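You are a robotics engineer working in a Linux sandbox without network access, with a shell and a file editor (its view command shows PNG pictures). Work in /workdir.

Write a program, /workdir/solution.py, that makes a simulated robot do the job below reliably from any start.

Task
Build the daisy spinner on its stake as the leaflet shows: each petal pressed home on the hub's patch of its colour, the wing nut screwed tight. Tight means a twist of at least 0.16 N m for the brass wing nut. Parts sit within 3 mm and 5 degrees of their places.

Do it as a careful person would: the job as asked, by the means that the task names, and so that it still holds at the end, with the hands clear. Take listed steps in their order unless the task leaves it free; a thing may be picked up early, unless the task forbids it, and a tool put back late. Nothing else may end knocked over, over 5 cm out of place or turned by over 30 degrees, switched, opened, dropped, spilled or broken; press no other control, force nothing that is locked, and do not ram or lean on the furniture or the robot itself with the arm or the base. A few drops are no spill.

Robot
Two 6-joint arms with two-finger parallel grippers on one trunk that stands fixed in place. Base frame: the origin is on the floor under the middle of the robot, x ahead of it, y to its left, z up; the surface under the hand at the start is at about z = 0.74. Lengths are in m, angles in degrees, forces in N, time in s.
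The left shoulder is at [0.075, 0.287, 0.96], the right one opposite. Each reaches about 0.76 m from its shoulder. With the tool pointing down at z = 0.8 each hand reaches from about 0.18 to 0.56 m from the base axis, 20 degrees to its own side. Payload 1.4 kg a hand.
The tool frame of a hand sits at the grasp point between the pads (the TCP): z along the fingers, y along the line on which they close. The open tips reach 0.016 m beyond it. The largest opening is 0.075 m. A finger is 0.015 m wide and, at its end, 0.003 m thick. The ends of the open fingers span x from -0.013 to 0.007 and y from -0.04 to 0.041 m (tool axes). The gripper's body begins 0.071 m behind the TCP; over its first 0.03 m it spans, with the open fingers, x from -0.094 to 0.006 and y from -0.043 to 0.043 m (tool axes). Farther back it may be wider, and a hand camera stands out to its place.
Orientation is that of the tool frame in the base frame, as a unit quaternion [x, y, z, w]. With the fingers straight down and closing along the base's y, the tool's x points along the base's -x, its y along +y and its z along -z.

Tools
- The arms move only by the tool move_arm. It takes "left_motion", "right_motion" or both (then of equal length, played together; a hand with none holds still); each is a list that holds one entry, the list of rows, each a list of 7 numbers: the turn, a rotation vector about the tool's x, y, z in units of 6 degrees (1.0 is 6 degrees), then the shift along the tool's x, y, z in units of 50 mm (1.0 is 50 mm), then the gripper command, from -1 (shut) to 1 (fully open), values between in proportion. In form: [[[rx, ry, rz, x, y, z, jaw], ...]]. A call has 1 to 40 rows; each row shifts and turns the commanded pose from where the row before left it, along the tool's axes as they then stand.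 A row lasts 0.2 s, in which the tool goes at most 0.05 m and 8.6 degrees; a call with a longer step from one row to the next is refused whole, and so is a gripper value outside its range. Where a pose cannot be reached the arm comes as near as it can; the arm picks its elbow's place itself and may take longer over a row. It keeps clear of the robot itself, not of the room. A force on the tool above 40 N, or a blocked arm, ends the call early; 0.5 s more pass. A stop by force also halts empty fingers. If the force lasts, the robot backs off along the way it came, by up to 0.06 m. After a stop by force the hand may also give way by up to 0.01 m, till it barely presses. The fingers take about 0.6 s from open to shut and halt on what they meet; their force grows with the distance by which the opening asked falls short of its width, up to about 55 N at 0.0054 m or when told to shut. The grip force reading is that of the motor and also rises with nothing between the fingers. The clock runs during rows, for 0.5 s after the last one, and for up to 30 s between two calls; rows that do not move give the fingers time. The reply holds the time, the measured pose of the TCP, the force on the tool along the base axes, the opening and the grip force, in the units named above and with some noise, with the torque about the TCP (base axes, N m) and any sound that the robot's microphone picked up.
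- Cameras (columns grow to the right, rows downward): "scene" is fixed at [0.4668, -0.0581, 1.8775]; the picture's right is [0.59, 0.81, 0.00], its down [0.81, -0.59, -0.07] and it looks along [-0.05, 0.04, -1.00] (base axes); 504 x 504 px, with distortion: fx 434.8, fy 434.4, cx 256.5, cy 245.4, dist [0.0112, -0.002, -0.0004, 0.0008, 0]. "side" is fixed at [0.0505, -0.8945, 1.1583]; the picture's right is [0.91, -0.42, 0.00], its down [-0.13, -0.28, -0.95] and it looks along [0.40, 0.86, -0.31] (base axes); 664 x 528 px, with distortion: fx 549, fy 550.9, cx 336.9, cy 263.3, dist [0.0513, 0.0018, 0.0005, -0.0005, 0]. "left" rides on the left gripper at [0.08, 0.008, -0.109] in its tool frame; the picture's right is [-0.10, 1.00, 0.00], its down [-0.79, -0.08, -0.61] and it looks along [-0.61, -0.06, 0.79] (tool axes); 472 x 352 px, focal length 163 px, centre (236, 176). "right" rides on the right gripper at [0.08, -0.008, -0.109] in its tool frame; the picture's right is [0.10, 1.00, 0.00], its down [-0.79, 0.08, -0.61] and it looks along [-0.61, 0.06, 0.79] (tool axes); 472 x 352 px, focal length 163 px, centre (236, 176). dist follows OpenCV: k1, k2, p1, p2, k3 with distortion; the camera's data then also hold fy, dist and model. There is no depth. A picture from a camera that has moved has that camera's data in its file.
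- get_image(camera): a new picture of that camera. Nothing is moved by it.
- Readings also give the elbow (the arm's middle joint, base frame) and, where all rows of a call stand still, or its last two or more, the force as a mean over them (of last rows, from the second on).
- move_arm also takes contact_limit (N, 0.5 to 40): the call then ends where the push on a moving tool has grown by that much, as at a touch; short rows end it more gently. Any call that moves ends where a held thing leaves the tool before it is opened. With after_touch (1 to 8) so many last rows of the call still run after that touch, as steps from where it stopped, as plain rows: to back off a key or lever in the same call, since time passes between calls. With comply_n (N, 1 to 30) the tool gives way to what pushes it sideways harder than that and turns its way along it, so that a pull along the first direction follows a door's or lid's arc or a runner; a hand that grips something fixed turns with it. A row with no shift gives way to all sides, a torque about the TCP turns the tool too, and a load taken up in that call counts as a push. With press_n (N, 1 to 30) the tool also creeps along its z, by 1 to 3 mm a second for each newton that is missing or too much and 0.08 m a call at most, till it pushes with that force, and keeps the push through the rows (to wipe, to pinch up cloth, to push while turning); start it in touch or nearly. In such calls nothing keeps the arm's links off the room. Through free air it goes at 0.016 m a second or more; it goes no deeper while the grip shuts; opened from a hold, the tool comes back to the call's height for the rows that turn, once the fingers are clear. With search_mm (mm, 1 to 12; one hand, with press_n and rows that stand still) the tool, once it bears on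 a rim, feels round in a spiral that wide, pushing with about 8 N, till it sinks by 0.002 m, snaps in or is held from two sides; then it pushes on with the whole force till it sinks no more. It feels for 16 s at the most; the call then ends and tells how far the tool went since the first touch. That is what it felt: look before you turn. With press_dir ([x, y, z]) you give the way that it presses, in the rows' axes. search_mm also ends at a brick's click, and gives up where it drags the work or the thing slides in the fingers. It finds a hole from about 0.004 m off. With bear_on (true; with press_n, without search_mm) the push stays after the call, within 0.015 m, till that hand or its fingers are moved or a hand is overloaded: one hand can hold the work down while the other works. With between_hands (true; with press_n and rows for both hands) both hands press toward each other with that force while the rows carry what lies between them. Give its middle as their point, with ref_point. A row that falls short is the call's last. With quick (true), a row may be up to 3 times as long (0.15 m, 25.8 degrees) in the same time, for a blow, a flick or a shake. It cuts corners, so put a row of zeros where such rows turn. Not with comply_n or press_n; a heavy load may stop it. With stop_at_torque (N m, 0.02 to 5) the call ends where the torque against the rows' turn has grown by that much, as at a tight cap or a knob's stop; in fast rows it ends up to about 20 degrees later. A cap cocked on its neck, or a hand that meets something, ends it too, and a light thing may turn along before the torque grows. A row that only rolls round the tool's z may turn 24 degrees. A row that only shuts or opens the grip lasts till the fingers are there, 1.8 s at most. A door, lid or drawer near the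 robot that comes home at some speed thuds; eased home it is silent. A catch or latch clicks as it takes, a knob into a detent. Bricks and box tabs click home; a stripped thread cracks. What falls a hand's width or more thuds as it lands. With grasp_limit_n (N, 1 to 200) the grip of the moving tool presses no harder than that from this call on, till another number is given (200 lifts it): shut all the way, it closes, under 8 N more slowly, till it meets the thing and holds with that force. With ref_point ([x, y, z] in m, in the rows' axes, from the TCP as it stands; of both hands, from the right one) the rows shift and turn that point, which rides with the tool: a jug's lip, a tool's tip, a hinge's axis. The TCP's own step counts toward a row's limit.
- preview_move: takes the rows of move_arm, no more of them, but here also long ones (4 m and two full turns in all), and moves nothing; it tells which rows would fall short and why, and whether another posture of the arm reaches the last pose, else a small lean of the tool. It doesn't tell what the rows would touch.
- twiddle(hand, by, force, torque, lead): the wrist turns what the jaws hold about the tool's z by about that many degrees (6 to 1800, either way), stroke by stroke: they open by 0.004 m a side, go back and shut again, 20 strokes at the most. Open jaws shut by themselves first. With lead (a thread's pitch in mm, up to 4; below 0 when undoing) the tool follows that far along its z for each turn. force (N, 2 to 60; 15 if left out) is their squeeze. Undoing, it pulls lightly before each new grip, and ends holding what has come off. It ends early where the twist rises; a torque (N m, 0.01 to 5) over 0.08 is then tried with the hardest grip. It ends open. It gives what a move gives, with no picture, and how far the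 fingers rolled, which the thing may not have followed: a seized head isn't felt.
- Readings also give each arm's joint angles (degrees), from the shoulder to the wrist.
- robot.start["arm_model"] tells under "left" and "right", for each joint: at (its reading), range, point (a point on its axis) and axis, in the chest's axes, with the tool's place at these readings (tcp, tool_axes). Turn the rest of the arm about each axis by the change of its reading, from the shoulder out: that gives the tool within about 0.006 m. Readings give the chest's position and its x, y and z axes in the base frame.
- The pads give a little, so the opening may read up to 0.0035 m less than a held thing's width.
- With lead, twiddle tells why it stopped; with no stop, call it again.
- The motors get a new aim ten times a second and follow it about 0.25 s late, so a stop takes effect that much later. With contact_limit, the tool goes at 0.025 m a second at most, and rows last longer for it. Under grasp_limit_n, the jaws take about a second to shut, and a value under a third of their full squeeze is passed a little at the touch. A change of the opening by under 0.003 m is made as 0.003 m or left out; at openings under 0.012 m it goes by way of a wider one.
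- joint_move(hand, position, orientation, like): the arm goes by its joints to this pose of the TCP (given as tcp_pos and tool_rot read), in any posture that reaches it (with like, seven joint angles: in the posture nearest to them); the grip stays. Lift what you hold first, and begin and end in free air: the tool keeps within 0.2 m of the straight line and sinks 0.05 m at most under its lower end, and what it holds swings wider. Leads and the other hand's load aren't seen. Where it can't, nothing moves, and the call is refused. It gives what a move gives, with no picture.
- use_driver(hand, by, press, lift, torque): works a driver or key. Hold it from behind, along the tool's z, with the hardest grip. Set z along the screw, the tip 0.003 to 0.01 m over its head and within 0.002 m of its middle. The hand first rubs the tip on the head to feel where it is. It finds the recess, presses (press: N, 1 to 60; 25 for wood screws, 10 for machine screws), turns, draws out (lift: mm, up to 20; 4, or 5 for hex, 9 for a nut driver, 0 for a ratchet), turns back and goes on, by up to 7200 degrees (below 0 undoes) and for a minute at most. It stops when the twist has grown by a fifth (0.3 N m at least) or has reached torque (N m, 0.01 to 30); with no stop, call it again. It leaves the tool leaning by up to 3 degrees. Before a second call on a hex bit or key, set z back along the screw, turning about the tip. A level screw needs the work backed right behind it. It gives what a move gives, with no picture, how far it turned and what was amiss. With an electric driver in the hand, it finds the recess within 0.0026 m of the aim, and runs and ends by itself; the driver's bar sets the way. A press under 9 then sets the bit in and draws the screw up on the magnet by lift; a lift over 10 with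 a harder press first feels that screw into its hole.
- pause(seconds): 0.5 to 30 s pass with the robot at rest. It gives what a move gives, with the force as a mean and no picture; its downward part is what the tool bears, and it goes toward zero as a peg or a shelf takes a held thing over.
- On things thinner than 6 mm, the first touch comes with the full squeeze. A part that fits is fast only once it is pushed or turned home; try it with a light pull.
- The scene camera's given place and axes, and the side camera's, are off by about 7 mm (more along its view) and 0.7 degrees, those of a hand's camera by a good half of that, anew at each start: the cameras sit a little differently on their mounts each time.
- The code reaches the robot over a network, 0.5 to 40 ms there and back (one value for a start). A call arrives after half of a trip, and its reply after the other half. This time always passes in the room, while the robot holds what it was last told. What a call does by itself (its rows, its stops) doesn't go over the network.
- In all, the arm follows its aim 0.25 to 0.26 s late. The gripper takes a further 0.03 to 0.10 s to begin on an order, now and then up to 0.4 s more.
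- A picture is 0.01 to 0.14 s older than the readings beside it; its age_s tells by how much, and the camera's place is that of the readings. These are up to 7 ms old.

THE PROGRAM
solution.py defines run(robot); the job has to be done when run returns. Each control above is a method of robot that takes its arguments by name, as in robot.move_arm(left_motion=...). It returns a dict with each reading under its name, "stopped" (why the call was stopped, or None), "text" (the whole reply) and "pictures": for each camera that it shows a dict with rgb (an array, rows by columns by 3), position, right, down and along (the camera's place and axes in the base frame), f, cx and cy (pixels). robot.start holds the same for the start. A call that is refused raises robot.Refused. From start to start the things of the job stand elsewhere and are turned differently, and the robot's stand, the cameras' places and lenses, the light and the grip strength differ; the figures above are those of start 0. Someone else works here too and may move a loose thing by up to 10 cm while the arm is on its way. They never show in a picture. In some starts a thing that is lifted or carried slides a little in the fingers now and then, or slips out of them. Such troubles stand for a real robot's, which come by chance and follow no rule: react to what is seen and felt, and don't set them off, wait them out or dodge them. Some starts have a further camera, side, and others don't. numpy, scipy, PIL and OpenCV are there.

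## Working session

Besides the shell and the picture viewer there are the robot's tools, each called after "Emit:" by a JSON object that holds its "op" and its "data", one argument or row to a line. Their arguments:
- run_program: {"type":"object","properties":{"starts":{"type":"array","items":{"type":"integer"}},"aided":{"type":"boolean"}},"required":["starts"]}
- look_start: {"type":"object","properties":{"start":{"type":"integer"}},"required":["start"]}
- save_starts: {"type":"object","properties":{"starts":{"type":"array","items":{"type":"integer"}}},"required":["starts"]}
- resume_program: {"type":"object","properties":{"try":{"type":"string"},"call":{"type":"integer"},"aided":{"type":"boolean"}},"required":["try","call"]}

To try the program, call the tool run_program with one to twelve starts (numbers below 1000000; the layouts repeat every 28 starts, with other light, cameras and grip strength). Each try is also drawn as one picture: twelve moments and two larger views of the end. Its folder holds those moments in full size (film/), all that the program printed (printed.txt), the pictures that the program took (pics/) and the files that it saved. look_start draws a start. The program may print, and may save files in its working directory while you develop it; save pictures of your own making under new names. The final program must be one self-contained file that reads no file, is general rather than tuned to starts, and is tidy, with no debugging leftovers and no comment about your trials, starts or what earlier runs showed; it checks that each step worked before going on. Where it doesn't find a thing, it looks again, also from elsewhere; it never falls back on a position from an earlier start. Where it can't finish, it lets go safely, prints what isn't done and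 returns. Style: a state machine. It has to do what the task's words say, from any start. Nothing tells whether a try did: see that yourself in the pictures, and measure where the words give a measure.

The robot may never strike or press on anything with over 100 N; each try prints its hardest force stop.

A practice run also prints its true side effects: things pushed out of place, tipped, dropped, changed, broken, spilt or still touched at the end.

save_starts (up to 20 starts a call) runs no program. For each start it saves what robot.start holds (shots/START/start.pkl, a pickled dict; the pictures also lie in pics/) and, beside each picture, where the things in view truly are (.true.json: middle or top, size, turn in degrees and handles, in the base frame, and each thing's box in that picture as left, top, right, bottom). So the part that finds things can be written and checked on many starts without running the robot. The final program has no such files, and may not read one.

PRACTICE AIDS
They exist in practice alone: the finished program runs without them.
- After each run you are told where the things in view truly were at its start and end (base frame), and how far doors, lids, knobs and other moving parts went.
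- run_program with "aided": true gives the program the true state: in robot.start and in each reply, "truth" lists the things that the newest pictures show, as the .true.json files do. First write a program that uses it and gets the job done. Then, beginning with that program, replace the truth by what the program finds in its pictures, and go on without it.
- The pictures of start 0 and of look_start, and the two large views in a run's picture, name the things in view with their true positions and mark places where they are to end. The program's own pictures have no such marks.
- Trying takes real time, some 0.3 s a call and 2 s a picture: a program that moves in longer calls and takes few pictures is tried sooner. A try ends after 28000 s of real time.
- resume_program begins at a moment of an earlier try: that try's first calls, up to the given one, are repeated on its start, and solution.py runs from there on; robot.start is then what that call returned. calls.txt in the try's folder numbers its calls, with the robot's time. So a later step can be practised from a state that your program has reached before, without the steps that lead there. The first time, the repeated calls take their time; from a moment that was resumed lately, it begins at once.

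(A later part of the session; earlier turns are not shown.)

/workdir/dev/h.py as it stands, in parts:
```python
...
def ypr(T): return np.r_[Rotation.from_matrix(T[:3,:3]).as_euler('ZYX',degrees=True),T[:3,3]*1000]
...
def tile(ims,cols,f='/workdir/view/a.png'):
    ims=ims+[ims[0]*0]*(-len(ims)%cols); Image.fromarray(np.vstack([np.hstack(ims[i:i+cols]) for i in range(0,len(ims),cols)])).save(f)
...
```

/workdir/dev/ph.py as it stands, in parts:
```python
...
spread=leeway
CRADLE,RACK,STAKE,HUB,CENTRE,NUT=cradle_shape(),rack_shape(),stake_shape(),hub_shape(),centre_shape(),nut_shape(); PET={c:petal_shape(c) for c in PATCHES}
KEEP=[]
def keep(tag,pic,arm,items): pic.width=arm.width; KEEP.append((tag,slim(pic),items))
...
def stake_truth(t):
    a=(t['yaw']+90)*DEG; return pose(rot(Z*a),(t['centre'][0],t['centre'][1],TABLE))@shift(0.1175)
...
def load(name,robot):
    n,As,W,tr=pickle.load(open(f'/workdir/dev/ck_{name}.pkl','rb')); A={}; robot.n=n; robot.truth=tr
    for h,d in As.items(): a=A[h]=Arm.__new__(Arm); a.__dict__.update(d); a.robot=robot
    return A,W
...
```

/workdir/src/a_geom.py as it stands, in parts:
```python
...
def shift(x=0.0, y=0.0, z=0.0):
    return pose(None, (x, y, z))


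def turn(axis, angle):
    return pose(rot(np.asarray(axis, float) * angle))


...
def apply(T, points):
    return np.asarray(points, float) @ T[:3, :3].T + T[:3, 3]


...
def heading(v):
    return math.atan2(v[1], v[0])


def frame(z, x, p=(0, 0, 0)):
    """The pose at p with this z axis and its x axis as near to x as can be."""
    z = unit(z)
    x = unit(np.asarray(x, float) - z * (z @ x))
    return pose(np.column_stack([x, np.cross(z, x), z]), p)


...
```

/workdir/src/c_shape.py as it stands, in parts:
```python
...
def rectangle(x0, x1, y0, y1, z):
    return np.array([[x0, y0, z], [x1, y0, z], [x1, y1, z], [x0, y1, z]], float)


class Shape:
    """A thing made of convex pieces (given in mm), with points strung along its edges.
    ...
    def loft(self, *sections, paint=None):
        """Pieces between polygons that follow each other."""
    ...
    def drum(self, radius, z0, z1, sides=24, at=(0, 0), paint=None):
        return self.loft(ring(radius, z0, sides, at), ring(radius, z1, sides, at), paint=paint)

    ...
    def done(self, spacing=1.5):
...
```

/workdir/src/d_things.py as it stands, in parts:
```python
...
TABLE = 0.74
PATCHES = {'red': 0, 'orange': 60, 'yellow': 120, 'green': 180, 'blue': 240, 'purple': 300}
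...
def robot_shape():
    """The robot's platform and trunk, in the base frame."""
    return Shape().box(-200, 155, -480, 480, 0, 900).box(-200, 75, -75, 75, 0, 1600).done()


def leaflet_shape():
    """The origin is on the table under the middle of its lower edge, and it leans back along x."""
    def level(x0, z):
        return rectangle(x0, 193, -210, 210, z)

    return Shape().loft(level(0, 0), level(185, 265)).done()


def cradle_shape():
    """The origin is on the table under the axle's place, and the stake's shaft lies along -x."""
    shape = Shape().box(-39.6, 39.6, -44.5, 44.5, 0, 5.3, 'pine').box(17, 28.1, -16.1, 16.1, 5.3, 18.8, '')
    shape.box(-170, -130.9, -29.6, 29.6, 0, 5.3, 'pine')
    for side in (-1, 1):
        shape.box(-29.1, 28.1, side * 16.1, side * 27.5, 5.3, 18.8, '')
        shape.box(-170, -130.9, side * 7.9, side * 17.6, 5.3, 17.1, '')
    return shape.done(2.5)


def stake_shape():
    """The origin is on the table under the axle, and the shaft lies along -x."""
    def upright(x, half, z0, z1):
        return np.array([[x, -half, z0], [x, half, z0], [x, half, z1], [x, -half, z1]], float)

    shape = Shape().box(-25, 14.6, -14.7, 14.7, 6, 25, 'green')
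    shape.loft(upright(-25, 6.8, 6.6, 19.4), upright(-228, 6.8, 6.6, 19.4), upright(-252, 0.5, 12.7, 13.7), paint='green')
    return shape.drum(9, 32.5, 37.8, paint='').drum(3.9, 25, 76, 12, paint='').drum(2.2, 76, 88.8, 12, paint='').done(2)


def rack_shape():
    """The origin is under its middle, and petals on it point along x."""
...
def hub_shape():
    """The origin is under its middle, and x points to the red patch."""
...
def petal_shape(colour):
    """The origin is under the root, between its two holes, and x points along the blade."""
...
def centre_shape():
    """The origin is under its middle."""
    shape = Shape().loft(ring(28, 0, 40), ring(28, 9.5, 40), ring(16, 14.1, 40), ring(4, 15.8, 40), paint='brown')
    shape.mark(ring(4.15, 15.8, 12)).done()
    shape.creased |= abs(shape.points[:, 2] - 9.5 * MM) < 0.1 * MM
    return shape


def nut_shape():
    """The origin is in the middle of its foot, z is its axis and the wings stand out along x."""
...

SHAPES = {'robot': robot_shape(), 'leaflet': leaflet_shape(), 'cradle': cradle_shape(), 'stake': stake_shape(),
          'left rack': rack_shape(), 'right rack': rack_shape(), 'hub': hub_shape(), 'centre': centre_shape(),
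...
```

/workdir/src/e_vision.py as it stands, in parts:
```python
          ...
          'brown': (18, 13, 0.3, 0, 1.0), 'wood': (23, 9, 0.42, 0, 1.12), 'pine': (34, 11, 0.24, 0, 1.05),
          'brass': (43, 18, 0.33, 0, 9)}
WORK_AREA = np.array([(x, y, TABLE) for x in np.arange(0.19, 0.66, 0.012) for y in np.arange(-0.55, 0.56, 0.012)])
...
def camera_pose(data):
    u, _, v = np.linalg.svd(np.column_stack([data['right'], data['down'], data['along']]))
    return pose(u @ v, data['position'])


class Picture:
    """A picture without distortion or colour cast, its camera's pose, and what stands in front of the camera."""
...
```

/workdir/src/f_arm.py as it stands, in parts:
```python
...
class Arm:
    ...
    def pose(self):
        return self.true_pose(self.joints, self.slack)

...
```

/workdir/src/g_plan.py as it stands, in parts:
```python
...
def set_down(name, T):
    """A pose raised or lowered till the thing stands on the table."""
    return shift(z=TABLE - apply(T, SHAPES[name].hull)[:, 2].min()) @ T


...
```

View /workdir/view/a.png

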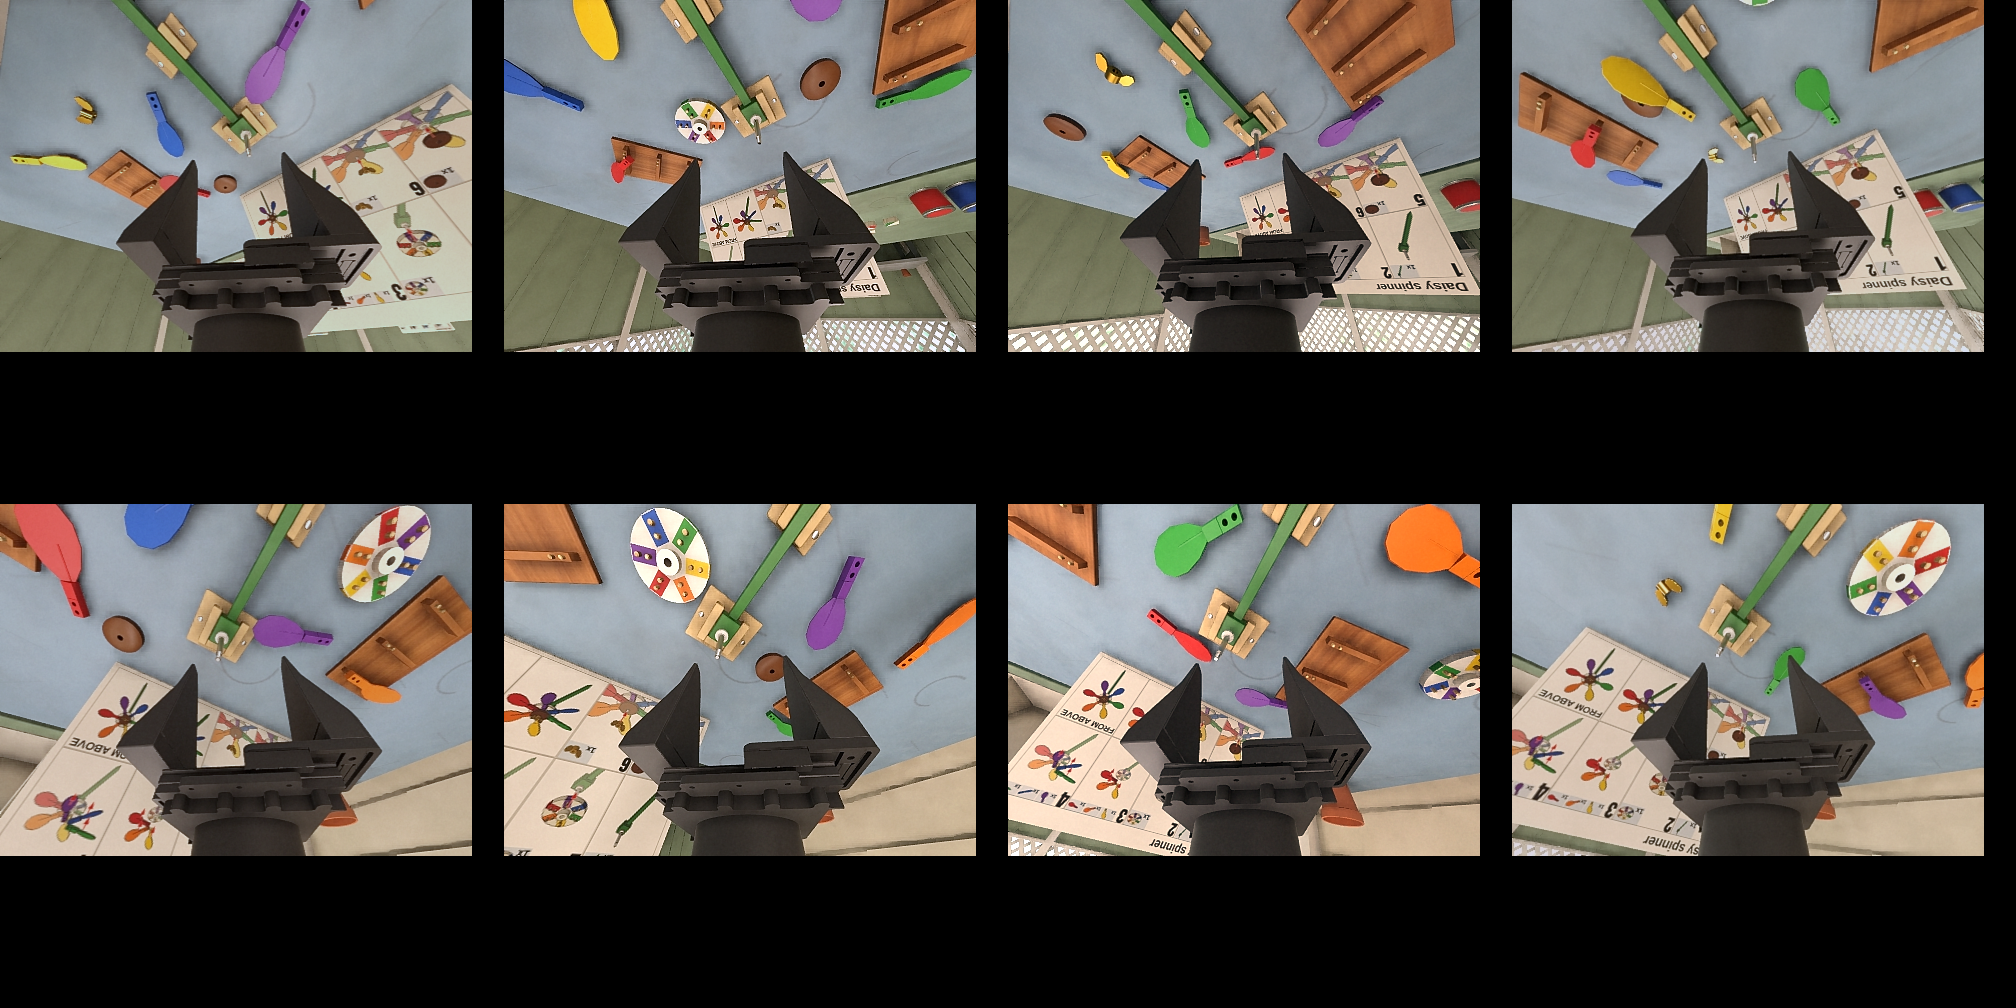

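```bash
cd /workdir && cat > dev/t3.py <<'EOF'
exec(open('/workdir/dev/ph.py').read())
ims=[]
for k in (1,3,12,19):
    K,X_=pickle.load(open(f'runs/010_start{k}/keep.pkl','rb')); d=X_['scene']; p=Picture(d,camera_pose(d)); print(p.table_colour,d['position'],p.f, [ (n,t['centre'],t['size'],t['yaw']) for n,t in X_['truth'].items() if 'leaf' in n or 'pot' in n])
    ims.append(cv2.resize(np.clip(p.rgb,0,255).astype(np.uint8),(900,900),interpolation=cv2.INTER_CUBIC))
tile(ims,2)
TR=pickle.load(open('/workdir/dev/truths.pkl','rb'))
for k in range(28):
    s=stake_truth(TR[k]['spinner stake']); t=[v for n,v in TR[k].items() if 'leaf' in n]
    print(k,s[:2,3],round(heading(s[:3,0])/DEG),[(v['centre'],v['yaw']) for v in t],[(n,v['centre']) for n,v in TR[k].items() if 'pot' in n])
EOF
python3 dev/t3.py
```

```text
[166. 179. 184.] [1.08 0.19 1.9 ] 687.0 [('daisy spinner leaflet', [0.724, 0.12, 0.873], [0.42, 0.193, 0.265], -93.0)]
[136. 151. 151.] [0.23 0.56 2.07] 687.0 []
[124. 138. 151.] [ 0.12 -0.41  2.08] 687.0 []
[168. 178. 176.] [0.19 0.06 1.79] 445.6 []
0 [0.53 0.  ] 0 [] []
1 [0.48 0.05] 0 [([0.724, 0.12, 0.873], -93.0)] []
2 [0.48 0.  ] 0 [] []
3 [0.47 0.1 ] 0 [] []
4 [ 0.55 -0.05] -45 [] []
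5 [0.57 0.1 ] 0 [] []
6 [ 0.48 -0.05] 0 [] []
7 [0.48 0.12] 45 [([0.691, 0.294, 0.873], -46.0)] []
8 [0.58 0.1 ] 0 [] []
9 [0.57 0.15] 0 [] []
10 [0.47 0.05] 0 [] []
11 [0.48 0.  ] 0 [] []
12 [0.53 0.  ] 0 [] []
13 [0.48 0.05] 0 [] []
14 [0.58 0.05] 0 [] []
15 [0.58 0.  ] 0 [] []
16 [ 0.48 -0.05] 0 [] []
17 [0.57 0.1 ] 0 [] []
18 [0.48 0.05] 0 [] []
19 [0.58 0.05] 0 [] []
20 [0.48 0.12] 45 [([0.657, 0.316, 0.873], -47.0)] []
21 [0.52 0.1 ] 0 [] []
22 [0.52 0.1 ] 0 [] []
23 [0.47 0.1 ] 0 [([0.733, 0.106, 0.873], -87.0)] []
24 [0.42 0.1 ] 0 [([0.704, 0.234, 0.873], -92.0)] []
25 [0.47 0.1 ] 0 [] []
26 [0.53 0.05] 0 [] []
27 [0.53 0.05] 0 [] []
```

View /workdir/view/a.png

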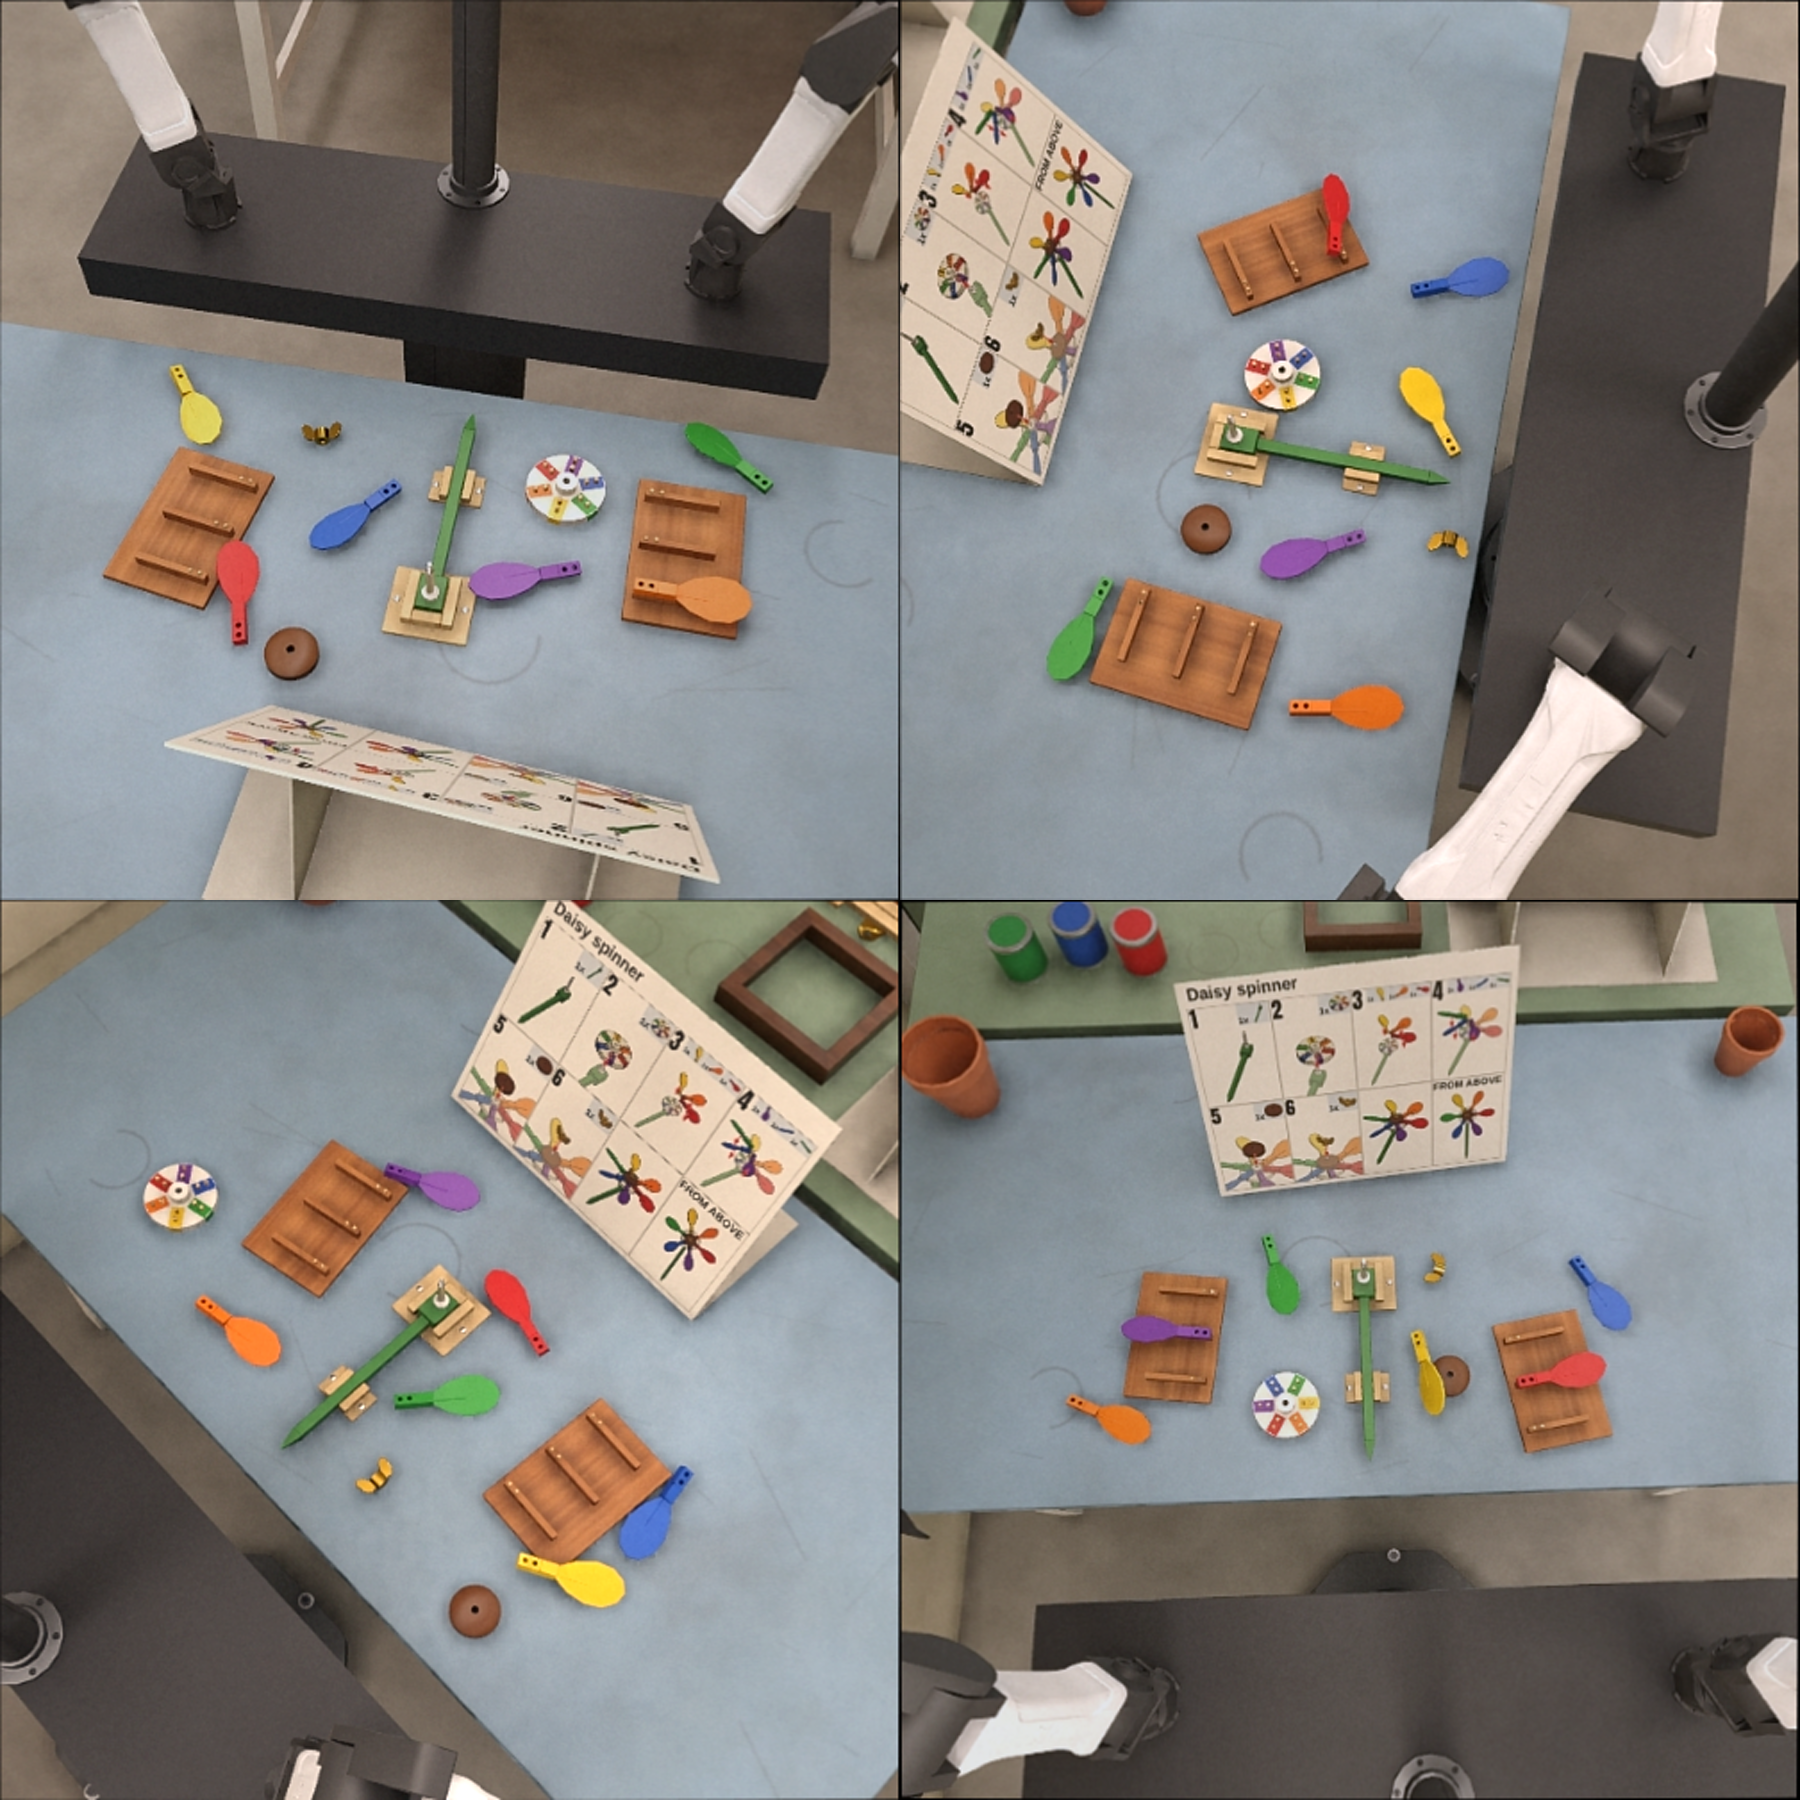

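```bash
cd /workdir && cat > dev/t3.py <<'EOF'
exec(open('/workdir/dev/ph.py').read())
def hit(p,uv,z):
    r=p.ray((np.array(uv)+.5)*504/900-.5); e=p.pose[:3,3]; return e+r*(z-e[2])/r[2]
for k,lo,hi in ((1,[(270,706),(692,808)],[(165,745),(719,882)]),(19,[(322,296),(606,262)],[(273,84),(619,45)]),(12,[(451,197),(694,419)],[(840,227)])):
    K,X_=pickle.load(open(f'runs/010_start{k}/keep.pkl','rb')); d=X_['scene']; p=Picture(d,camera_pose(d))
    L=[hit(p,u,TABLE+0.004) for u in lo]; F=frame(Z,np.cross(L[0]-L[1],Z),(L[0]+L[1])/2); F=F if F[0,0]>0 else F@turn(Z,math.pi)
    print(k,ypr(F),np.linalg.norm(L[0]-L[1]),[apply(inv(F),hit(p,u,TABLE+0.265))*1000 for u in hi])
    for u in (np.mean(lo,0)*.8+.2*np.mean(hi,0),):
        j,i=(u*504/900).astype(int); c=np.median(p.rgb[i-5:i+5,j-15:j+15].reshape(-1,3),0); print(c,cv2.cvtColor(np.float32([[c/255]]),cv2.COLOR_RGB2HSV))
EOF
python3 dev/t3.py
```

```text
1 [ -3.77   0.     0.   626.28 127.04 744.  ] 0.4242357986843381 [array([ 151.24, -209.33,  261.  ]), array([150.27, 211.38, 261.  ])]
[211.45 191.28 172.57] [[[28.89  0.18  0.83]]]
19 [  5.52   0.     0.   727.07  34.9  744.  ] 0.4170069288202649 [array([148.56, 211.07, 261.  ]), array([ 149.95, -204.43,  261.  ])]
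[205.8  190.56 174.68] [[[30.62  0.15  0.81]]]
12 [ -1.08   0.     0.   725.09  21.26 744.  ] 0.4222148939607422 [array([ 148.28, -212.31,  261.  ])]
[153.63 104.93  92.34] [[[12.32  0.4   0.6 ]]]
```

```bash
cd /workdir && python3 - <<'EOF'
import re
s=open('src/d_things.py').read()
a=s.index('def leaflet_shape'); b=s.index('def cradle_shape')
s=s[:a]+'''def leaflet_shape():
    """The origin is on the table under the middle of its lower edge, and it leans back along x."""
    def level(x0, x1, z):
        return rectangle(x0, x1, -210, 210, z)

    shape = Shape().loft(level(0, 3, 2), level(150, 153, 265), paint='paper')
    return shape.loft(level(6, 193, 0), level(156, 193, 260)).done(8)


'''+s[b:]
s=s.replace('''def stake_shape():
    """The origin is on the table under the axle, and the shaft lies along -x."""''','''def stake_shape(shape):
    """Adds the stake to a shape. The origin is on the table under the axle, and the shaft lies along -x."""''')
s=s.replace("shape = Shape().box(-25, 14.6, -14.7, 14.7, 6, 25, 'green')","shape.box(-25, 14.6, -14.7, 14.7, 6, 25, 'green')")
a=s.index('SHAPES = ')
s=s[:a]+'''SHAPES = {'robot': robot_shape(), 'leaflet': leaflet_shape(), 'cradle': cradle_shape(), 'stake': stake_shape(Shape()),
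          'stake in its cradle': stake_shape(cradle_shape()), 'left rack': rack_shape(), 'right rack': rack_shape(),
          'hub': hub_shape(), 'centre': centre_shape(), 'nut': nut_shape(), 'rotor': Shape().drum(142, 40, 67, 24).done(),
          **{colour: petal_shape(colour) for colour in PATCHES}}


'''
open('src/d_things.py','w').write(s)
s=open('src/e_vision.py').read()
s=s.replace("'brass': (43, 18, 0.33, 0, 9)}","'brass': (43, 18, 0.33, 0, 9), 'paper': (30, 35, 0.02, 0.4, 0.72)}")
open('src/e_vision.py','w').write(s)
s=open('dev/ph.py').read()
s=s.replace("stake_shape(),","stake_shape(Shape()),")
open('dev/ph.py','w').write(s)
EOF
cat > src/h_scene.py <<'EOF'
# --------------------------------------------------------- what lies where

RACKS = ('left rack', 'right rack')
GRID_STEP = 0.005
GRID = np.stack([*np.meshgrid(np.arange(0.13, 0.86, GRID_STEP), np.arange(-0.66, 0.66, GRID_STEP), indexing='ij')], 2)
# The point of each thing (mm) around which its colour is densest, and the width of that spot.
SPOTS = {'stake in its cradle': ((-90, 0, 15), 30), 'hub': ((0, 0, 12), 22), 'centre': ((0, 0, 12), 14),
         'nut': ((0, 0, 11), 8), **dict.fromkeys(RACKS, ((0, 0, 7), 35)), **dict.fromkeys(PATCHES, ((72, 0, 7), 14))}


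def flat(x, y, yaw):
    return pose(rot(Z * yaw), (x, y, 0))


def postures(name, spot):
    """The ways in which a thing may lie with its coloured spot over a point of the table."""
    if name == 'nut':
        lies = [(turn(X, 90 * DEG), 24, 360), (np.eye(4), 12, 180)]
    elif name in PATCHES:
        lies = [(turn(X, -13 * DEG), 30, 360), (turn(X, 38 * DEG), 30, 360)]
    else:
        lies = [(np.eye(4), *{'centre': (1, 360), 'hub': (24, 360), 'stake in its cradle': (72, 360)}.get(name, (18, 180)))]
    poses = []
    for T, count, span in lies:
        T = np.eye(4) if name == 'stake in its cradle' else set_down(name, T)
        T = shift(*-apply(T, np.array(SPOTS[name][0]) * MM)[:2], TABLE if name == 'stake in its cradle' else 0) @ T
        poses += [flat(*spot[:2], span * DEG * k / count) @ T for k in range(count)]
    return poses
EOF
cat > dev/t3.py <<'EOF'
exec(open('/workdir/dev/ph.py').read())
TR=pickle.load(open('/workdir/dev/truths.pkl','rb'))
ims=[]
for k in range(0,40):
    st=pickle.load(open(f'shots/{k}/start.pkl','rb')); d=st['pictures']['scene']; p=Picture(d,camera_pose(d)); ims.append(cv2.resize(np.clip(p.rgb,0,255).astype(np.uint8),(250,250),interpolation=cv2.INTER_AREA))
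    if k<12: print(k,d['rgb'].shape,p.f,d['position'],st['left_tcp_pos'],st['right_tcp_pos'],list(st['pictures']))
tile(ims,8)
EOF
python3 dev/t3.py
```

```text
0 (504, 504, 3) 434.8 [ 0.47 -0.06  1.88] [0.2563, 0.0913, 1.0284] [0.2937, -0.1585, 0.9785] ['scene', 'right', 'left', 'side']
1 (504, 504, 3) 687.0 [1.08 0.19 1.9 ] [0.3169, 0.1008, 0.9797] [0.3158, -0.2352, 1.0108] ['scene', 'right', 'left', 'side']
2 (504, 504, 3) 490.2 [0.18 0.02 1.8 ] [0.3086, 0.126, 1.0053] [0.3035, -0.1356, 0.9786] ['scene', 'right', 'left', 'side']
3 (504, 504, 3) 687.0 [0.23 0.56 2.07] [0.3036, 0.133, 0.9778] [0.2986, -0.1452, 0.9786] ['scene', 'right', 'left', 'side']
4 (504, 504, 3) 453.8 [0.38 0.2  1.81] [0.3136, 0.1087, 0.9791] [0.2742, -0.1895, 1.0274] ['scene', 'right', 'left', 'side']
5 (504, 504, 3) 510.5 [0.27 0.06 1.84] [0.2904, 0.1636, 1.0164] [0.26, -0.0787, 1.0084] ['scene', 'right', 'left', 'side']
6 (504, 504, 3) 498.1 [ 0.52 -0.    1.77] [0.2627, 0.0707, 1.0186] [0.2955, -0.2608, 1.0106] ['scene', 'right', 'left', 'side']
7 (504, 504, 3) 687.0 [ 0.2  -0.39  2.06] [0.295, 0.1556, 0.9782] [0.3017, -0.1394, 0.9785] ['scene', 'right', 'left', 'side']
8 (504, 504, 3) 464.0 [0.36 0.41 1.75] [0.309, 0.1229, 0.9789] [0.2926, -0.16, 1.0175] ['scene', 'right', 'left', 'side']
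9 (504, 504, 3) 491.8 [ 0.19 -0.08  1.81] [0.2646, 0.2911, 1.0282] [0.3076, -0.3811, 0.9747] ['scene', 'right', 'left', 'side']
10 (504, 504, 3) 500.4 [0.56 0.22 1.76] [0.2999, 0.1439, 0.979] [0.3017, -0.1408, 0.9785] ['scene', 'right', 'left', 'side']
11 (504, 504, 3) 482.2 [ 0.1  -0.05  1.73] [0.3196, 0.0997, 0.9788] [0.332, -0.2114, 0.9788] ['scene', 'right', 'left', 'side']
```

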